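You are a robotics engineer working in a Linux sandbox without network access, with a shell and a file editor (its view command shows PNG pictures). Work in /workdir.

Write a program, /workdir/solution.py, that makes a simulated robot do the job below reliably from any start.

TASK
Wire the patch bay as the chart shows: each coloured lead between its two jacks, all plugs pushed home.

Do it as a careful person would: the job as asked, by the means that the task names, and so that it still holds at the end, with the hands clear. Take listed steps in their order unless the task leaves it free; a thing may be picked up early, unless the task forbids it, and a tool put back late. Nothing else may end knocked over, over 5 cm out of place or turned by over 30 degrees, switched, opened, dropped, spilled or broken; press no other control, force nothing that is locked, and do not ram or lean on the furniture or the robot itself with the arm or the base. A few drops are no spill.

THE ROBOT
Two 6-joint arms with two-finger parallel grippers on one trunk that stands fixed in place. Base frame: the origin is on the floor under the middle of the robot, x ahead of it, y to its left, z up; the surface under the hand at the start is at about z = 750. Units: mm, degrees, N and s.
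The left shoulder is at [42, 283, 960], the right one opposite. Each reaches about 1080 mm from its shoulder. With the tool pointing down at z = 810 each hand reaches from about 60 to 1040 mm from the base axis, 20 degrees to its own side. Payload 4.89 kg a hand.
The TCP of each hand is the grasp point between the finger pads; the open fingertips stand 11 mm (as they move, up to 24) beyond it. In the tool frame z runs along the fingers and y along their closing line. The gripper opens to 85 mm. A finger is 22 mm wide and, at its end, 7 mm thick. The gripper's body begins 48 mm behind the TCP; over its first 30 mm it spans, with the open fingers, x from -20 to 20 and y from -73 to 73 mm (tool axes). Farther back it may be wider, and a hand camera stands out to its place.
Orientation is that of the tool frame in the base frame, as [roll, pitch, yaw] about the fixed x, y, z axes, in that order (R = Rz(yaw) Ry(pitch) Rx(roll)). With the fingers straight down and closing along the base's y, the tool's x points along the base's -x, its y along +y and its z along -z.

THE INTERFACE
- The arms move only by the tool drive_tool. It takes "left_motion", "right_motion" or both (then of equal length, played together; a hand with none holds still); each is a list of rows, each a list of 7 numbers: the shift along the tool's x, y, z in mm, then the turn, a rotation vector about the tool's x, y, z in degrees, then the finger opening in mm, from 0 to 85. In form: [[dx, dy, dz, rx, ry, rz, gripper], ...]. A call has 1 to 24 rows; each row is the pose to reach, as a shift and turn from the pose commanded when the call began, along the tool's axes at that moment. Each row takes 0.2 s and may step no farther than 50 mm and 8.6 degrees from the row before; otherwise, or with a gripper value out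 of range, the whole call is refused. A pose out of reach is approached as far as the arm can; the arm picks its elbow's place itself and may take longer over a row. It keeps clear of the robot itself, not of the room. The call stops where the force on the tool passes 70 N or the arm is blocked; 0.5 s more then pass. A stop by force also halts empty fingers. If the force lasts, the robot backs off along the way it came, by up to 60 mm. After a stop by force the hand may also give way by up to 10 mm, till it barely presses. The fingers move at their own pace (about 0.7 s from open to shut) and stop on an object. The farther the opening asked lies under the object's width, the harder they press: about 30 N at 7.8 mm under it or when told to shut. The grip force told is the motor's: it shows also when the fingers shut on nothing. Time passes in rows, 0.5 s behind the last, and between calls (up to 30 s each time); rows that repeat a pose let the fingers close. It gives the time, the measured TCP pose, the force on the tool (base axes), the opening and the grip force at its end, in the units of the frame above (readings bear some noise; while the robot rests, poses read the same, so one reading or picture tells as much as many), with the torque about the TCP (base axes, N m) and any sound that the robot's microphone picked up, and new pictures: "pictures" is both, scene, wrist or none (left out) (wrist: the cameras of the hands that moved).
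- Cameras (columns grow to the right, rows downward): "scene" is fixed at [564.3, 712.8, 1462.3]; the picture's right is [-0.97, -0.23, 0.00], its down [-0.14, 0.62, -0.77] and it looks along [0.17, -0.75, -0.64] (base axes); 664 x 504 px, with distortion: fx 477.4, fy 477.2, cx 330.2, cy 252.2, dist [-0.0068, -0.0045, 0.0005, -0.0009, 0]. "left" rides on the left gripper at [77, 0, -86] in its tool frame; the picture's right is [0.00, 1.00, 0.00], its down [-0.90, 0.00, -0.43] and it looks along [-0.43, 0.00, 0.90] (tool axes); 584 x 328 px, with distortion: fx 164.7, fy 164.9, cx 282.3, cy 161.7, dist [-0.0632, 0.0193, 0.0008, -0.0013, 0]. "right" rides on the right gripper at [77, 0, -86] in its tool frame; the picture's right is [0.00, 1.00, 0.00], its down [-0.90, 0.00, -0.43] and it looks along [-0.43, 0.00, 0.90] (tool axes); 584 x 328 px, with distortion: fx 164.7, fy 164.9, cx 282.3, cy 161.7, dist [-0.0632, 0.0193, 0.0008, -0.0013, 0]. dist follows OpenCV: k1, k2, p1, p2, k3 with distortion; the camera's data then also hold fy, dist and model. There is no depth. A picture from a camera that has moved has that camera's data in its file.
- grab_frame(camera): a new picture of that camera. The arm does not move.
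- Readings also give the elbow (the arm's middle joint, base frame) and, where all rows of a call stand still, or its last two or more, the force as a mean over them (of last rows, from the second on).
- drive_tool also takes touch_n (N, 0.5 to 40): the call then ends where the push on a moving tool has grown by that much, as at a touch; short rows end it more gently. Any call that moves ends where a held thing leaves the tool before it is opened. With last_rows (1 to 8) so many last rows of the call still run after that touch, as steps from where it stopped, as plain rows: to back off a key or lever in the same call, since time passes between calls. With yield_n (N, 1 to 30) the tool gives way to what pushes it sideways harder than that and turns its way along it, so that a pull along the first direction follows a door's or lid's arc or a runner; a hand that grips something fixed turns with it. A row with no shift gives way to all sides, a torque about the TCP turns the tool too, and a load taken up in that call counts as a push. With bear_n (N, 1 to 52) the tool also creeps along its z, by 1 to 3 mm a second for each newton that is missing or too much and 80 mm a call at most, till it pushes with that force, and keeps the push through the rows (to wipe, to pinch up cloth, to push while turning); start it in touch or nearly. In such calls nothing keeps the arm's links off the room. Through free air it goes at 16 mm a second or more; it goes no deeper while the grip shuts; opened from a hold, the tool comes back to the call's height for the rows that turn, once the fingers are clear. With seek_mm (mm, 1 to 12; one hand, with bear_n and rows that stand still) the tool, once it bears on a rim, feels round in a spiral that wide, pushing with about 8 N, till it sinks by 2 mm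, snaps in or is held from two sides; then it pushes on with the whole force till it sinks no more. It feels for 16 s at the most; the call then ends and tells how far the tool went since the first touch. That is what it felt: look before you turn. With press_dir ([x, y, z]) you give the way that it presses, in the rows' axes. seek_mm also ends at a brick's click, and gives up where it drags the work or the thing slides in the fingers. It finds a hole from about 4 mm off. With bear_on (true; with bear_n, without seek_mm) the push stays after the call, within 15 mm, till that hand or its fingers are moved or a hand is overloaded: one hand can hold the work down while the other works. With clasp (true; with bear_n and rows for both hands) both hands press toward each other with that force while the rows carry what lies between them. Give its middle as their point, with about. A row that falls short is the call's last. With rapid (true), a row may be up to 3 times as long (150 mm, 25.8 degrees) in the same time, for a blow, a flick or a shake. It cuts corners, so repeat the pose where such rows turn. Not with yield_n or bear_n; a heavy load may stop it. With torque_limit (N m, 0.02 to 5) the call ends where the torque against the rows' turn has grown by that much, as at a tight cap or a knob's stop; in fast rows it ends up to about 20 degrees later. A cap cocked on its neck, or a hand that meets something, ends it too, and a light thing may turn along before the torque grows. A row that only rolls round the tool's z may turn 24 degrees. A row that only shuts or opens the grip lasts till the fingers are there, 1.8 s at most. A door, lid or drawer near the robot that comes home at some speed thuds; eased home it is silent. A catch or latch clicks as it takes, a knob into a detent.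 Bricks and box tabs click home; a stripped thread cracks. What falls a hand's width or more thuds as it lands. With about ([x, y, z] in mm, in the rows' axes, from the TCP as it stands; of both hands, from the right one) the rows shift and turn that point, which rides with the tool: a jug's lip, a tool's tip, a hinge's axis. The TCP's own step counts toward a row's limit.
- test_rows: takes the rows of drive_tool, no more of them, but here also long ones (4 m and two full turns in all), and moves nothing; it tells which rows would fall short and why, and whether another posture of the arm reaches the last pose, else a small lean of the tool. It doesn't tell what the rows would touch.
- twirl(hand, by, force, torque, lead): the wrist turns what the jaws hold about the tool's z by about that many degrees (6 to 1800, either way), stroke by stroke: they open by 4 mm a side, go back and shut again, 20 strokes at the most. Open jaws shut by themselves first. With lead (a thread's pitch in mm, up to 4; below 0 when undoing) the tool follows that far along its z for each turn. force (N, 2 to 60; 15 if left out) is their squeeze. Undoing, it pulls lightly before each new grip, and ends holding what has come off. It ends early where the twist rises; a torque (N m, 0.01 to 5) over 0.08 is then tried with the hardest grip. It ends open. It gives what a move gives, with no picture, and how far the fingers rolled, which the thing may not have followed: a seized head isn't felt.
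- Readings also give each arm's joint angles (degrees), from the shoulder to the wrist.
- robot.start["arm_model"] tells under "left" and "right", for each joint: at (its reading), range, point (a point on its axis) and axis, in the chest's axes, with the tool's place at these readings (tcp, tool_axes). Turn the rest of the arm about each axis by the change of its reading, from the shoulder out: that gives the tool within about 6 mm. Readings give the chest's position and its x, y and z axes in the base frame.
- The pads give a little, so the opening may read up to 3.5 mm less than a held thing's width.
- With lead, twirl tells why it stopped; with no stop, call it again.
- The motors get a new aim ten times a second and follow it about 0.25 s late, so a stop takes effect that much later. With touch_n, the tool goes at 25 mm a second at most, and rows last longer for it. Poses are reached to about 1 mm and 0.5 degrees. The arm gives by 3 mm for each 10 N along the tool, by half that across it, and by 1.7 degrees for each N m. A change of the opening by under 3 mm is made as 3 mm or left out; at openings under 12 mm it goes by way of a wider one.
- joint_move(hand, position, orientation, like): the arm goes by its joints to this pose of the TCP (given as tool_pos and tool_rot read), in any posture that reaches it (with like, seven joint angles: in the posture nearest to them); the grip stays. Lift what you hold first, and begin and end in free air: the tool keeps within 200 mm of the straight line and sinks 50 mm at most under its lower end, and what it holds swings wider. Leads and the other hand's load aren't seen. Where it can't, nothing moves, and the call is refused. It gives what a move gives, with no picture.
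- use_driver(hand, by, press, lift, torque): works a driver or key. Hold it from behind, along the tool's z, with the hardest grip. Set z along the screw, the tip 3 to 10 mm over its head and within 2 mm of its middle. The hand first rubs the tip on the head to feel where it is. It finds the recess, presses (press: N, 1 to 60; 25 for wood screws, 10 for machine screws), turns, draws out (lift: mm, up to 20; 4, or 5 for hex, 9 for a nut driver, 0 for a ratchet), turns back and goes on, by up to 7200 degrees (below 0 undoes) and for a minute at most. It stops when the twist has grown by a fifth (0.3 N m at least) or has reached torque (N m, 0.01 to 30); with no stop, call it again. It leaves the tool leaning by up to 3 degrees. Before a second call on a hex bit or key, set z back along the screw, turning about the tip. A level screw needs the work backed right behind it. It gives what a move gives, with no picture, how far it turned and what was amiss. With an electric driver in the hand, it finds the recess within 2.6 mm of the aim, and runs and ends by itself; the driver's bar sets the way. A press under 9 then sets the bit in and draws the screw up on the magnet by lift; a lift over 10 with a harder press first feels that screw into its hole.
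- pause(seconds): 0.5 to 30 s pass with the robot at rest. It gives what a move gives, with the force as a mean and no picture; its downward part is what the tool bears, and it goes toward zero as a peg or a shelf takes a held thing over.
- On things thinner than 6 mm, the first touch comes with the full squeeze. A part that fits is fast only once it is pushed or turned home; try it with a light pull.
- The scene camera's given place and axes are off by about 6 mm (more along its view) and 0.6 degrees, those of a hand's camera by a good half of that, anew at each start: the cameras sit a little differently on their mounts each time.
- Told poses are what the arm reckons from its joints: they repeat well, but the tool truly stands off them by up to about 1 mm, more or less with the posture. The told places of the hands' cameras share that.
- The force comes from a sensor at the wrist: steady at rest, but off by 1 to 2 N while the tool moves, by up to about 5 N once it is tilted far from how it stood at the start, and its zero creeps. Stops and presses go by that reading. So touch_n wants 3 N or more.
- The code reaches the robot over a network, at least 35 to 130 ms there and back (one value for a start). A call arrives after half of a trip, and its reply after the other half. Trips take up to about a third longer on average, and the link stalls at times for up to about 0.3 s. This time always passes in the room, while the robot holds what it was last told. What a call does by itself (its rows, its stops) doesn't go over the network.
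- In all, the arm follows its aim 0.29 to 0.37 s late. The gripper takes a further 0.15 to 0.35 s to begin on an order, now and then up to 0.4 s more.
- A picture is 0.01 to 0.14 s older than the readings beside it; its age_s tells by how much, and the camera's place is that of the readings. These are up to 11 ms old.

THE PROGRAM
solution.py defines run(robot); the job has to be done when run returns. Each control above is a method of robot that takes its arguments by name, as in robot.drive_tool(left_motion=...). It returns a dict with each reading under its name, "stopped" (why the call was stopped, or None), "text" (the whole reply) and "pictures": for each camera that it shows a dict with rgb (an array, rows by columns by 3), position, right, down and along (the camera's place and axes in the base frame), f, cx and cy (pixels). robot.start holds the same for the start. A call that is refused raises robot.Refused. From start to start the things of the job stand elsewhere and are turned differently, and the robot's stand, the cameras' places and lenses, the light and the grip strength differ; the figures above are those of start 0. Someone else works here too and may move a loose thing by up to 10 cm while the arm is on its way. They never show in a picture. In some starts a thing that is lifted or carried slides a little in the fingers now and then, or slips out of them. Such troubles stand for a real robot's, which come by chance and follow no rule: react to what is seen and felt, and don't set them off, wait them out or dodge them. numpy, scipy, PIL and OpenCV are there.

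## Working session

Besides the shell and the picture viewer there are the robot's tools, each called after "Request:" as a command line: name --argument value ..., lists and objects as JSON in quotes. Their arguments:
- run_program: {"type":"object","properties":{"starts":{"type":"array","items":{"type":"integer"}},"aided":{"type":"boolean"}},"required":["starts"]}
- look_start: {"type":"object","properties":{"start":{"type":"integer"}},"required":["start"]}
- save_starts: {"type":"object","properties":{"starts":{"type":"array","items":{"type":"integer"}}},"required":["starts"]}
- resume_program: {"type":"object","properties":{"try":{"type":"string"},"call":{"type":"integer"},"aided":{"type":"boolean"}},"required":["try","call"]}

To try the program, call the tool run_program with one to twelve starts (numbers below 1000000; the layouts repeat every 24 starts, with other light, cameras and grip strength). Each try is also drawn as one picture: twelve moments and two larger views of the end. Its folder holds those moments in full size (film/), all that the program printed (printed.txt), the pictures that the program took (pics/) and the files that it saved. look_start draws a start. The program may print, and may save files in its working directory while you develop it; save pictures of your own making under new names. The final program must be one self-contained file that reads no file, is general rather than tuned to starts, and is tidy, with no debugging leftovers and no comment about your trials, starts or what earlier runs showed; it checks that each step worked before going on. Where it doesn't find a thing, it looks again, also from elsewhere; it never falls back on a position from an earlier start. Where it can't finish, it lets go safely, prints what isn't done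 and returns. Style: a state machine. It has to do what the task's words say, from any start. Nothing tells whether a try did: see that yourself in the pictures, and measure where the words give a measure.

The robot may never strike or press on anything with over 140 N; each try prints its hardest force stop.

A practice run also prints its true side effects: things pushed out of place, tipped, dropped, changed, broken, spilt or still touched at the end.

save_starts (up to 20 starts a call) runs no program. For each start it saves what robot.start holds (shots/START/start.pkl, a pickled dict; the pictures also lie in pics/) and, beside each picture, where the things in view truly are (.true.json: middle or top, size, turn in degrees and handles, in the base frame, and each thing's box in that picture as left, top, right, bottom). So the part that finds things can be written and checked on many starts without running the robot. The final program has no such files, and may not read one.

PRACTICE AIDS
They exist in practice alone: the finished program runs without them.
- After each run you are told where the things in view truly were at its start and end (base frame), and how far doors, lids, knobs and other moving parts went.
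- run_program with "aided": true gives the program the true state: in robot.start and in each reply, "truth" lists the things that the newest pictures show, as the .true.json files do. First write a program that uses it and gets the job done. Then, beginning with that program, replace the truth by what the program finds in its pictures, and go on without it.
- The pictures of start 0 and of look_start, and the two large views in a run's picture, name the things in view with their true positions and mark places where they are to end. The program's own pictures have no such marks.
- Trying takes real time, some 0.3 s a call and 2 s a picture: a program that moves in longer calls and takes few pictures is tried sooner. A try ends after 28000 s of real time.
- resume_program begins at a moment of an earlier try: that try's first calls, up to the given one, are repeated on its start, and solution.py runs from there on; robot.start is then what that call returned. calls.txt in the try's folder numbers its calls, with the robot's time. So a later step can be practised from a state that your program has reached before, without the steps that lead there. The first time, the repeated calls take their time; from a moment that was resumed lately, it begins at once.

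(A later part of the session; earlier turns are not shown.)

View /workdir/tmp/v.png

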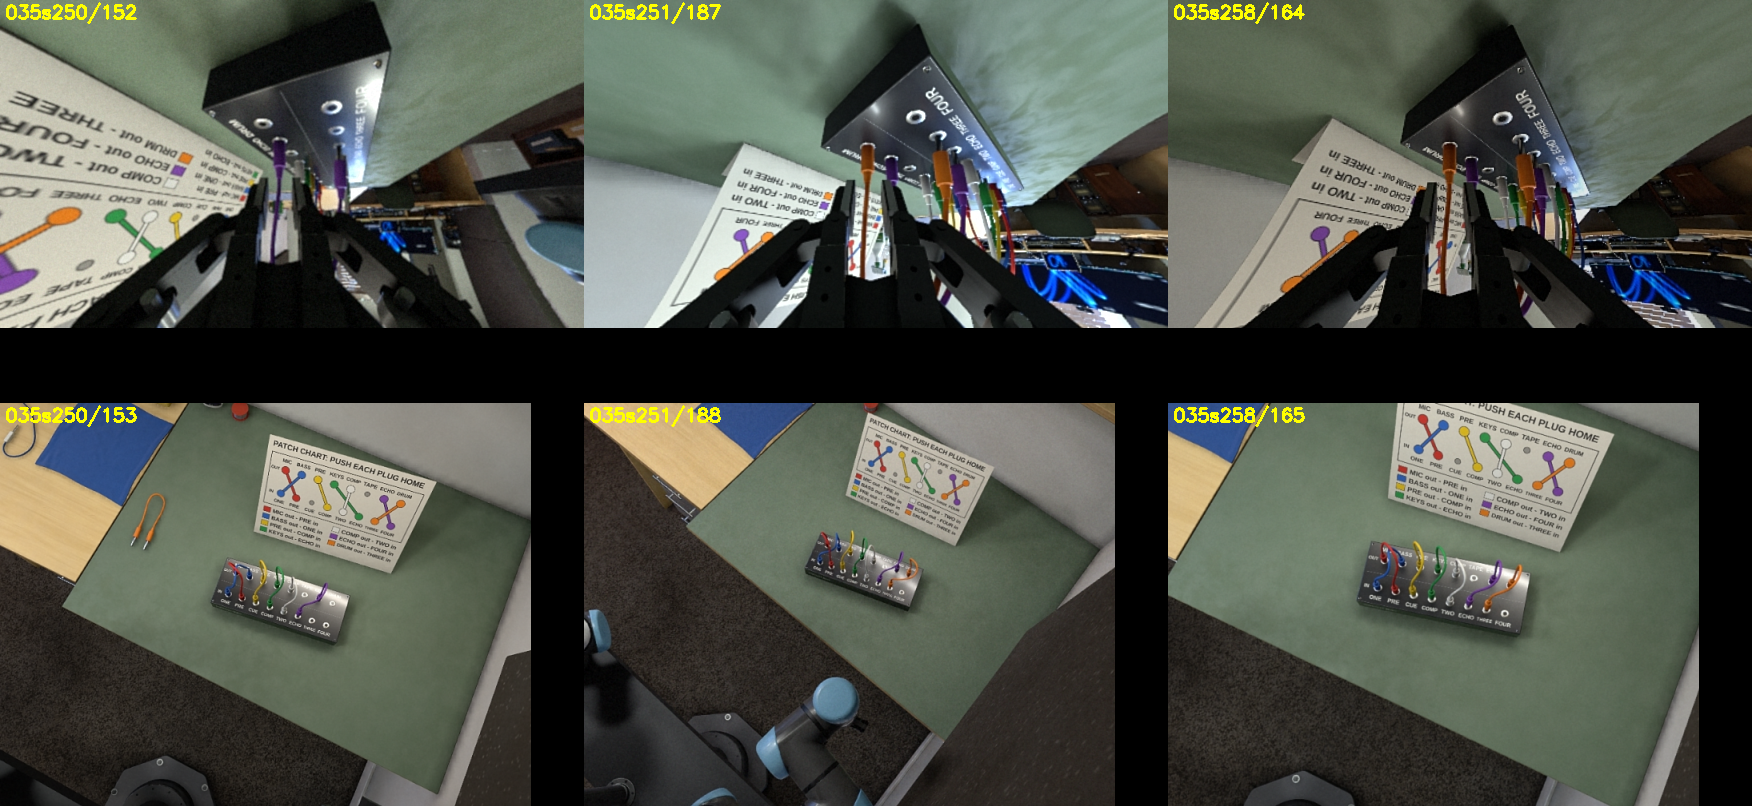

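```bash
cd /workdir && wc -l parts/*.py && cat parts/h_plan.py
```

```text
   206 parts/a_base.py
    82 parts/b_hand.py
   169 parts/c_view.py
   231 parts/d_room.py
   384 parts/e_leads.py
   170 parts/f_arm.py
   350 parts/g_space.py
   401 parts/h_plan.py
   127 parts/i_seat.py
   233 parts/j_work.py
   582 parts/k_job.py
  2935 total


# --------------------------------------------------------------------- grasps

PAD_CORNER = np.array([-11.0, 0.0, 23.7])
SLANTS = {35.0: 0.0, 45.0: 1.0, 28.0: 1.0}
CARRYING_SLANTS = ((32, False), (42, False), (55, False), (70, False), (90, False), (58, True), (72, True))
LEANS = np.arange(0.0, 360.0, 15.0)
FULL_DEPTH = 12.0
BY_NECK = 28.5
SKIM = 8.0
HEADROOM = 34.0
SWERVE = -10.0
HOVER = HANG_DROP + HEADROOM


def grasp_pose(centre, axis, inward, slant, depth):
    """The pose that pinches a rod with the tool's z at `slant` to it and a pad's corner `depth` past its axis."""
    s = np.radians(slant)
    R = frame(axis * np.cos(s) + inward * np.sin(s), axis)
    return centre + inward * depth + axis * (11.0 - 22.0 * np.sin(s)) - R @ PAD_CORNER, R


def backed_off(p, R, share=1.0):
    """Where the hand stands before it goes in for a grasp, and after it has let go."""
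    return p + share * (20.0 * UP - 45.0 * R[..., 2])


def approach_cost(space, arm, p, R, opening, clutter, berth=6.0):
    return np.max([space.cost(arm, backed_off(p, R, share), R, opening, clutter, berth) for share in (0.0, 0.3, 0.65, 1.0)], axis=0)


class Hold:
    """How a plug sits in the hand, which pinches it so far behind the barrel's middle."""

    def __init__(self, slant, depth, behind=0.0):
        p, R = grasp_pose(behind * UP, -UP, heading(0.0), slant, depth)
        self.centre, self.axis = -R.T @ p, -R.T @ UP

    @property
    def tip(self):
        return self.centre + TIP * self.axis

    def plug(self, arm):
        return Plug(arm.p + arm.R @ self.centre, arm.R @ self.axis)

    def upright(self, tips, leans):
        """Poses that hold the plug upright with its tip at the given places, the hand leaning the given ways."""
        R = frame(-UP, heading(leans)) @ frame(self.axis, [1.0, 0.0, 0.0]).T
        return tips - R @ self.tip, R

    def hang(self, side, drop):
        """How the lead's other plug should hang, in the tool frame, while this one is upright."""
        R = self.upright(np.zeros(3), 0.0)[1]
        (centre,), (axis,) = hanging_poses(Plug(R @ self.centre, -UP), 0.0, *np.c_[[side, 0.0, drop - HANG_DROP]])
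        return Plug(centre @ R, axis @ R, 0.0)


@dataclasses.dataclass
class Grasp:
    """One way to pinch a plug or, where there is no plug, a cord.

    `rest` points to the rest of the lead; `drop` tells how far the other plug hangs below this one when it is upright."""
    arm: Arm
    plug: Plug
    centre: np.ndarray
    axis: np.ndarray
    inward: np.ndarray
    rest: np.ndarray
    slant: float
    depth: float
    opening: float = OPEN
    mirrored: bool = False
    length: float = LEG + TIP + 15.0
    cost: float = 0.0
    behind: float = 0.0
    drop: float = HANG_DROP

    @property
    def lift(self):
        """The shift that takes a loose plug off the panel, or out of a jack, so that it can be turned upright."""
        way = -self.plug.axis if self.plug.axis[2] < (-0.55 if self.behind else -0.8) else UP
        return way * max(PANEL_Z + SKIM + TIP + self.behind - self.centre[2], 4.0) / way[2]

    @property
    def side(self):
        """Where the rest of the lead lies, in degrees round the pinched part from the side that the hand is on."""
        return np.degrees(np.arctan2(self.rest @ np.cross(self.axis, self.inward), -self.rest @ self.inward))

    def pose(self, centre=None, axis=None):
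        """The hand's pose; with a centre and an axis given, for the same grasp on a part that lies there."""
        where = (self.centre, self.axis, self.inward) if centre is None else (centre, axis, -UP)
        p, R = grasp_pose(*where, self.slant, self.depth)
        return p, R * [-1.0, -1.0, 1.0] if self.mirrored else R

    def onto(self, plug):
        """The same grasp on the plug as it was seen anew."""
        axis = plug.axis * np.sign(self.axis @ self.plug.axis)
        depth = min(self.depth, plug.centre[2] - TABLE_Z - 1.0) if self.inward[2] < -0.9 else self.depth
        inward = frame(axis, self.inward)[:, 0]
        return dataclasses.replace(self, plug=plug, centre=plug.at(-self.behind), axis=axis, inward=inward, depth=depth)

    def load(self, p, R):
        """Balls that cover the lead when it hangs from the hand at these poses."""
        place, axes = self.pose()
        held = p + R @ axes.T @ (self.centre - place)
        if self.plug is None:
            return held[:, None] - UP * np.linspace(40.0, self.length - 20.0, 6)[:, None], np.full(6, 30.0)
        axis, aside = R @ axes.T @ self.plug.axis, R @ axes.T @ frame(self.axis, self.rest)[:, 0]
        way = unit(0.45 * aside - axis)
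        loose, bend = held + 95.0 * flat(way) + UP * (160.0 * way[:, 2:] - 144.0 - self.drop), held - 80.0 * axis
        balls = [held + 36.0 * axis, bend, (bend + loose) / 2 + 30.0 * UP, loose + 50.0 * UP, loose + 10.0 * UP, loose - 28.0 * UP]
        return np.stack(balls, 1), np.array([8.0, 12.0, 20.0, 20.0, 20.0, 20.0])

    def laying(self, bends, ways, steps):
        """Poses that lay the hanging lead out with its bend at the given places and its tips pointing the given ways.

        The tips touch first, then the hand sinks away from them and keeps the cord drawn."""
        left, side = np.cross(UP, ways), np.copysign(1.0, self.side)
        if self.plug is None:
            centres, axes, run, rise, power = bends, -side * left, 1.3 * self.length, 0.92 * self.length, 1.2
        else:
            sense = np.sign(self.axis @ self.plug.axis)
            centres, axes = bends + LEG * ways - sense * side * LEG_GAP / 2 * left, sense * ways
            run, rise, power = 185.0, 248.0, 2.6
        p, R = self.pose(flat(centres) + UP * (TABLE_Z + self.depth + 2.5), axes)
        share = np.linspace(1.0, 0.0, steps)[:, None]
        places = p[..., None, :] + ways[..., None, :] * run * share ** power + UP * rise * share
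        return places, np.repeat(R[..., None, :, :], steps, axis=-3)


def feasible(space, grasps, clutter):
    """Those of one arm's grasps that can be reached, with their costs; the fingers open less where room is short."""
    p, R = map(np.array, zip(*(grasp.pose() for grasp in grasps)))
    wide, narrow = (approach_cost(space, grasps[0].arm, p, R, opening, clutter) for opening in (OPEN, NARROW))
    return [dataclasses.replace(grasp, opening=OPEN if a <= b else NARROW, cost=grasp.cost + min(a, b))
            for grasp, a, b in zip(grasps, wide, narrow + 2.0) if min(a, b) < BLOCKED]


def beside(own, centre, axis, ahead, behind):
    """A lead's beads without those that belong between the fingers."""
    return own[segment_distance(own[:, :3], centre + ahead * axis, centre - behind * axis) > 9.0]


def wiring_grasps(space, arm, plug, rest, clutter, behind=0.0):
    """Grasps from which the plug can be stood upright on the bay."""
    down = frame(plug.axis, [1e-3, 0.0, -1.0])[:, 0]
    ways = [(down, 6.0, 0.5)] + [(spin(plug.axis * roll) @ down, FULL_DEPTH, 0.0) for roll in LEANS]
    grasps = [Grasp(arm, plug, plug.at(-behind), plug.axis, inward, rest, slant, depth, cost=extra + SLANTS[slant], behind=behind)
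              for slant in SLANTS for inward, depth, extra in ways]
    return feasible(space, grasps, clutter)


def cord_holds(lead):
    """Places where a lying cord runs clearly: (point, direction, way to the rest, distance from the bend, curvature)."""
    cord = lead.cord[lead.cord[:, 3] < 4.5, :3]
    if len(cord) == 0:
        return
    stout = np.average(lead.beads[:, :3], axis=0, weights=np.maximum(lead.beads[:, 3] - CORD_R, 0.01) ** 3)
    out = np.linalg.norm(cord - stout, axis=1)
    bend = cord[out > out.max() - 4.0].mean(0)
    for k, point in enumerate(cord):
        near, off = flat(cord[np.linalg.norm(cord - point, axis=1) < 17.0] - point), np.linalg.norm(point - bend)
        _, spread, axes = np.linalg.svd(near - near.mean(0))
        if (off < 45.0 or k % 2) and len(near) > 2 and spread[1] < 0.4 * spread[0] and np.linalg.norm(near.mean(0)) < 6.0:
            yield point, axes[0], cord.mean(0) - point, 1.15 * off, spread[1] / spread[0]


def carrying_grasps(space, arm, lead, others):
    """Grasps by which a lead on the table can be laid somewhere else. A cord that is pinched at its bend keeps a kink."""
    rods = [Grasp(arm, plug, plug.centre, plug.axis, -UP, lead.rest(plug), 0.0, 9.0) for plug in lead.plugs]
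    rods += [Grasp(arm, None, point, axis, -UP, rest, 0.0, 13.0, length=Grasp.length + off,
                   cost=3.0 + 7.0 * ramp(off, 36.0, 20.0) + max(off - 40.0, 0.0) / 12 + 6.0 * curvature)
             for point, axis, rest, off, curvature in cord_holds(lead)]
    found = []
    for rod in rods:
        depth = min(rod.centre[2] - TABLE_Z - 1.0, rod.depth)
        cost = rod.cost + (0.0 if rod.plug else 1.5 * ramp(depth, 6.0, 2.0))
        grasps = [dataclasses.replace(rod, axis=sign * rod.axis, inward=frame(rod.axis, -UP)[:, 0], slant=slant, depth=depth,
                                      mirrored=mirrored, cost=cost + abs(slant - 65.0) / 40)
                  for sign in (1, -1) for slant, mirrored in CARRYING_SLANTS]
        own = beside(lead.beads, rod.centre, rod.axis, *((TIP, 60.0) if rod.plug else (28.0, 28.0)))
        stiff = (own[:, 3] > 3.0) | (rod.plug is not None)
        found += feasible(space, grasps, others.plus([own[stiff]], [own[~stiff]]))
    return sorted(found, key=lambda grasp: grasp.cost)


# ------------------------------------------------------- plans at the patch bay

def seating_cost(space, arm, hold, goal, clutter, heights):
    """For each lean, the cost of bringing the plug down till its tip is at the goal, and letting go."""
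    p, R = hold.upright(goal, LEANS)
    coming = [space.cost(arm, p + UP * height, R, 14.0, clutter) for height in heights]
    return approach_cost(space, arm, p, R, NARROW, clutter) + 0.5 * np.max(coming, axis=0)


def plan_landing(space, grasp, hold, hang, mouth, lean):
    """The lean, near the given one, that leaves the hand room to work the hanging plug into a jack's mouth: (cost, lean)."""
    arm, clutter, turns = grasp.arm, space.clutter(), np.arange(-45.0, 46.0, 5.0)
    R = hold.upright(mouth, lean + turns)[1]
    p = mouth - R @ hang.at(TIP)
    stroking = space.cost(arm, p + 18.0 * heading(LEANS[::3, None]) - 10.0 * UP, R, arm.span, clutter).max(0)
    hovering = space.cost(arm, p + HEADROOM * UP, R, arm.span, clutter, 16.0, grasp.load)
    cost = stroking + 0.3 * hovering + BLOCKED * (hovering > 0.8 * Route.ENTANGLING) + np.abs(turns) / 8
    return cost.min(), lean + turns[np.argmin(cost)]


class Transfer:
    """The cheapest ways to skim a lead's second plug to a goal, round the leads that already stand."""

    def __init__(self, space, arm, hold, anchor, goal, clutter):
        self.space, self.arm, self.hold, bay = space, arm, hold, space.bay
        cells = bay.jack(anchor) + np.array([bay.axes @ [PITCH / 2 * i, ROW_GAP / 4 * j, 0.0]
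                                             for i in range(-15, 16) for j in range(-9, 10)])
        reach = max(115.0, np.linalg.norm(flat(goal - bay.jack(anchor))) + 25.0)
        self.cells = cells = cells[np.linalg.norm(cells - bay.jack(anchor), axis=1) < reach]
        first = seated_plug(bay, anchor)
        self.clutter = clutter = clutter.plus([first.beads()[:6]], [beads(first.at(-np.arange(35.0, 100.0, 10.0)), 4.0)])
        crowded = ramp(clutter.distance(cells[:, None] + UP * np.arange(0.0, 40.0, 12.0)[:, None], 20.0).min(1), 13.0, 7.0)
        last = self.cell(goal)
        final = seating_cost(space, arm, hold, goal, clutter, [SHAFT]) + 20.0 * crowded[last]
        self.to_go = np.full((len(cells), len(LEANS)), np.inf)
        if final.min() >= BLOCKED:
            return
        toward = angle_between(heading(LEANS), (bay.jack(anchor) - cells)[:, None] + 1e-6 * UP)
        cost = space.cost(arm, *hold.upright(cells[:, None] + UP * SKIM, LEANS), 14.0, clutter) + 5.0 * ramp(toward, 90.0, 20.0)
        cost += (25.0 * ramp(np.linalg.norm(cells - bay.jack(anchor), axis=1), 32.0, 16.0) + 10.0 * crowded)[:, None]
        index = np.arange(cost.size).reshape(cost.shape)
        a, b = np.array(sorted(cKDTree(cells).query_pairs(27.0))).T
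        for one, other in space.spans():
            cost += 8.0 * ramp(segment_distance(cells, one, other), 24.0, 10.0)[:, None]
            across = (cells - one) @ np.cross(UP, other - one)
            under = (across[a] * across[b] <= 0) & (segment_distance((cells[a] + cells[b]) / 2, one, other) < 14.0)
            a, b = a[~under], b[~under]
        steps = np.linalg.norm(cells[a] - cells[b], axis=1)[:, None] / 20.0 * np.ones(len(LEANS))
        starts = np.r_[index[a].ravel(), index.ravel()]
        ends = np.r_[index[b].ravel(), np.roll(index, 1, axis=1).ravel()]
        weights = np.r_[steps.ravel(), np.full(cost.size, 0.8)] * (0.2 + 0.15 * (cost.ravel()[starts] + cost.ravel()[ends]))
        free = np.maximum(cost.ravel()[starts], cost.ravel()[ends]) < BLOCKED
        landing = final < BLOCKED
        graph = sparse.coo_matrix((np.r_[weights[free], 0.01 + (final + 0.5 * cost[last])[landing]],
                                   (np.r_[starts[free], index[last, landing]], np.r_[ends[free], [cost.size] * landing.sum()])),
                                  shape=(cost.size + 1,) * 2)
        to_go, self.onward = csgraph.dijkstra(graph.tocsr(), False, cost.size, return_predecessors=True)
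        self.to_go = to_go[:-1].reshape(cost.shape) + 0.5 * cost

    def cell(self, points):
        return np.argmin(np.linalg.norm(flat(self.cells - points[..., None, :]), axis=-1), axis=-1)

    def entries(self, grasp):
        """The cells and leans near a grasp, with what it costs to go on from each."""
        gaps = np.linalg.norm(flat(self.cells - grasp.centre - grasp.lift), axis=1)
        turns = np.abs(wrap(LEANS - lean_of(grasp.pose()[1], grasp.plug.axis)))
        cells, leans = np.nonzero((gaps < gaps.min() + 20.0)[:, None] & (turns < 38.0))
        return cells, leans, self.to_go[cells, leans] + gaps[cells] / 60.0 + turns[leans] / 60.0

    def best(self, grasp):
        """The cheapest way from a grasp, on which the plug is first turned upright: (cost, tip's places, leans)."""
        (p, R), (cells, leans, cost) = grasp.pose(), self.entries(grasp)
        for k, pose in enumerate(zip(*self.hold.upright(self.cells[cells] + UP * SKIM, LEANS[leans]))):
            if cost[k] < BLOCKED:
                turning = self.space.cost(self.arm, *straight(p + grasp.lift, R, *pose, 9.0, 5.0), 14.0, self.clutter)
                cost[k] += 0.2 * turning.clip(max=25.0).sum()
        best = np.argmin(cost)
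        return (cost[best], *self.path(cells[best], leans[best])) if cost[best] < BLOCKED else (BLOCKED, None, None)

    def path(self, cell, lean):
        states = [cell * len(LEANS) + lean]
        while self.onward[states[-1]] != self.to_go.size:
            states.append(self.onward[states[-1]])
        cells, leans = np.divmod(states, len(LEANS))
        return self.cells[cells] + UP * SKIM, LEANS[leans]


def lean_of(R, axis):
    """The way the hand leans once the plug it holds has been turned upright."""
    return bearing(swing(axis, -UP) @ -R[:, 2])


def plan_second(space, colour, goal, holds=(0.0,)):
    """The best way to take a lead's loose plug, by one of the holds, and skim it to a goal: (cost, grasp, tip's places, leans)."""
    (first, plug), anchor, others = space.ends(colour), space.jacks_of(colour)[0], space.clutter(colour)
    transfers = functools.cache(lambda arm, slant, behind: Transfer(space, arm, Hold(slant, FULL_DEPTH, behind), anchor, goal, others))
    grasps, best = [], (BLOCKED, None, None, None)
    for arm, behind in itertools.product(space.arms, holds):
        clutter = others.plus([first.beads()[:6]], [beside(space.cord(colour), plug.centre, plug.axis, TIP, 50.0 + behind)])
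        grasps += wiring_grasps(space, arm, plug, first.centre - plug.centre, clutter, behind)
    taking = [grasp.cost + 2.0 * grasp.arm.parked + grasp.behind / 7 for grasp in grasps]
    bounds = [cost + transfers(grasp.arm, grasp.slant, grasp.behind).entries(grasp)[2].min() for cost, grasp in zip(taking, grasps)]
    for k in np.argsort(bounds)[:16]:
        if bounds[k] < best[0]:
            grasp = grasps[k]
            cost, *path = transfers(grasp.arm, grasp.slant, grasp.behind).best(grasp)
            best = min(best, (cost + taking[k], grasp, *path), key=lambda plan: plan[0])
    return best


def wiring_cost(space, colour, jack):
    """What it costs to bring a lead's loose plug home; more if it is in the way of another lead or of the back row."""
    anchor, plug = space.ends(colour)
    ahead = (plug.at(np.array([-BARREL_HALF, TIP])) - anchor.centre) @ space.bay.axes[:, 1]
    touching = space.clutter(colour).distance(plug.beads()[:, :3], 20.0).min() < 9.0
    in_the_way = touching or not stands(plug, space.bay) and ahead.max() > -20.0
    return plan_second(space, colour, space.bay.bottom(jack))[0] + 25.0 * in_the_way


class Options:
    """What it costs to seat a lead's first plug, by arm, slant, the hand's lean and where the second plug comes to stand.

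    The hand leans to the right, over the empty part of the bay, and the second plug stands in front, if possible toward `landing`."""

    def __init__(self, space, colour, jack, landing, tried):
        bay, clutter = space.bay, space.clutter(colour)
        again = sum(1.5 * ramp(np.abs(wrap(LEANS - lean)), 15.0, 0.0) for lean in tried)
        heights = [SHAFT, 75.0, SHAFT + HOVER]
        self.seating = {(arm, slant): again + seating_cost(space, arm, Hold(slant, 6.0), bay.bottom(jack), clutter, heights)
                        for arm in space.arms for slant in SLANTS}
        spots = bay.jack(jack) + HANG_GAP * heading(LEANS)
        column = spots[:, None] + UP * np.arange(20.0, 150.0, 15.0)[:, None]
        crowded = 10.0 * ramp(clutter.distance(column, 40.0).min(1), 28.0, 8.0)
        off_panel = 12.0 * ramp(bay.box().distance(spots - UP * BAY_HEIGHT / 2), -15.0, 0.0)
        astray = wrap(LEANS - bay.yaw - landing)
        self.landing = crowded + off_panel + (astray / 19.0) ** 2 + 5.0 * ramp(astray, -8.0, -28.0)

    def best(self, arm, slant, side):
        """(cost, lean) with the second plug standing `side` degrees round from the way the hand leans."""
        leans = np.arange(0.0, 360.0, 5.0)
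        costs = (np.interp(leans, LEANS, self.seating[arm, slant], period=360.0)
                 + np.interp(leans + side, LEANS, self.landing, period=360.0))
        return costs.min(), leans[np.argmin(costs)]

    def least(self):
        return min(self.best(arm, slant, -90.0)[0] + SLANTS[slant] for arm, slant in self.seating)


# ------------------------------------------------------------ laying a lead down

def laid_out(bends, ways):
    """Points along leads at rest, with their bends at the given places and their tips pointing the given ways."""
    along = np.r_[0.0, np.repeat(np.linspace(20.0, LEG + TIP, 8), 2)][:, None]
    across = np.r_[0.0, np.tile([-LEG_GAP / 2, LEG_GAP / 2], 8)][:, None]
    return bends[..., None, :] + along * ways[..., None, :] + across * np.cross(UP, ways)[..., None, :]


class Places:
    """Where a lead can be laid in the clear, the best place first; with options, so that it is easy to wire from there."""

    def __init__(self, space, colour, options=None):
        self.space, self.clutter, table = space, space.clutter(colour), space.table
        spots = np.array([table.point(depth, side, BARREL_R) for depth in np.arange(table.front + 45, table.front + 480, 25.0)
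                          for side in np.arange(table.right + 150, table.left - 60, 40.0)])
        middles, ways = np.repeat(spots, len(LEANS), axis=0), np.tile(heading(LEANS), (len(spots), 1))
        bends = middles - ways * (LEG + TIP) / 2
        points = laid_out(bends, ways)
        gap = np.min([box.distance(points) for box in space.fixtures()] + [table.margin(points) - 20.0], axis=(0, 2))
        gap[gap > 14.0] = np.minimum(gap[gap > 14.0], self.clutter.distance(points[gap > 14.0], 90.0).min(1) - 15.0)
        bends, ways, middles, cost = (values[gap > 14.0] for values in (bends, ways, middles, penalty(gap, 40.0, 14.0)))
        if options is None:
            along, across, _ = ((middles - space.bay.centre) @ space.bay.axes).T
            cost += 6.0 * ramp(np.abs(along), 330.0, 230.0) * (across < 0)
        else:
            cost += self._wiring_cost(options, bends, ways)
        order = np.argsort(cost)[:400]
        self.bends, self.ways, self.costs = bends[order], ways[order], cost[order]

    def _wiring_cost(self, options, bends, ways):
        centres = bends + LEG * ways + LEG_GAP / 2 * np.cross(UP, ways) + 10.0 * UP
        cost = np.full(len(bends), BLOCKED)
        for arm in self.space.arms:
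            wiring = options.best(arm, 35.0, -90.0)[0]
            open_to = np.flatnonzero(cost > wiring)
            poses = {skew: grasp_pose(centres[open_to], ways[open_to] @ spin(UP * skew), -UP, 35.0, 6.0) for skew in (-20.0, 0.0, 20.0)}
            taking = [np.minimum(self.space.cost(arm, *pose, OPEN, self.clutter, 12.0), 12.0 if skew else BLOCKED)
                      for skew, pose in poses.items()]
            cost[open_to] = np.minimum(cost[open_to], wiring + np.mean(taking, axis=0))
        return cost

    def choose(self, grasp):
        """The best place for a lead that is held so: (cost, bend, way of its tips)."""
        if len(self.costs) == 0:
            return np.inf, None, None
        places, axes = grasp.laying(self.bends, self.ways, 4)
        laying = self.space.cost(grasp.arm, places, axes, OPEN, self.clutter).max(1)
        arriving = self.space.cost(grasp.arm, places[:, 0], axes[:, 0], OPEN, self.space.clutter(strict=True), 16.0)
        turning = np.abs(grasp.arm.kinematics.solve(places[:, 0], axes[:, 0])[0] - grasp.arm.kinematics.solve(*grasp.pose())[0]).max(1)
        costs = self.costs + np.maximum(laying, arriving) + turning / 150 + np.linalg.norm(self.bends - grasp.centre, axis=1) / 400
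        best = np.argmin(costs)
        return costs[best], self.bends[best], self.ways[best]


def plan_move(space, colour, options=None):
    """The best way to lay a lead somewhere else: (cost, grasp, bend, way of its tips)."""
    places, best = Places(space, colour, options), (np.inf, None, None, None)
    for arm in space.arms:
        for grasp in carrying_grasps(space, arm, space.lying[colour], places.clutter)[:14]:
            if grasp.cost + places.costs.min(initial=np.inf) >= best[0]:
                break
            cost, bend, way = places.choose(grasp)
            if grasp.cost + cost < best[0]:
                best = (grasp.cost + cost, grasp, bend, way)
    return best
```

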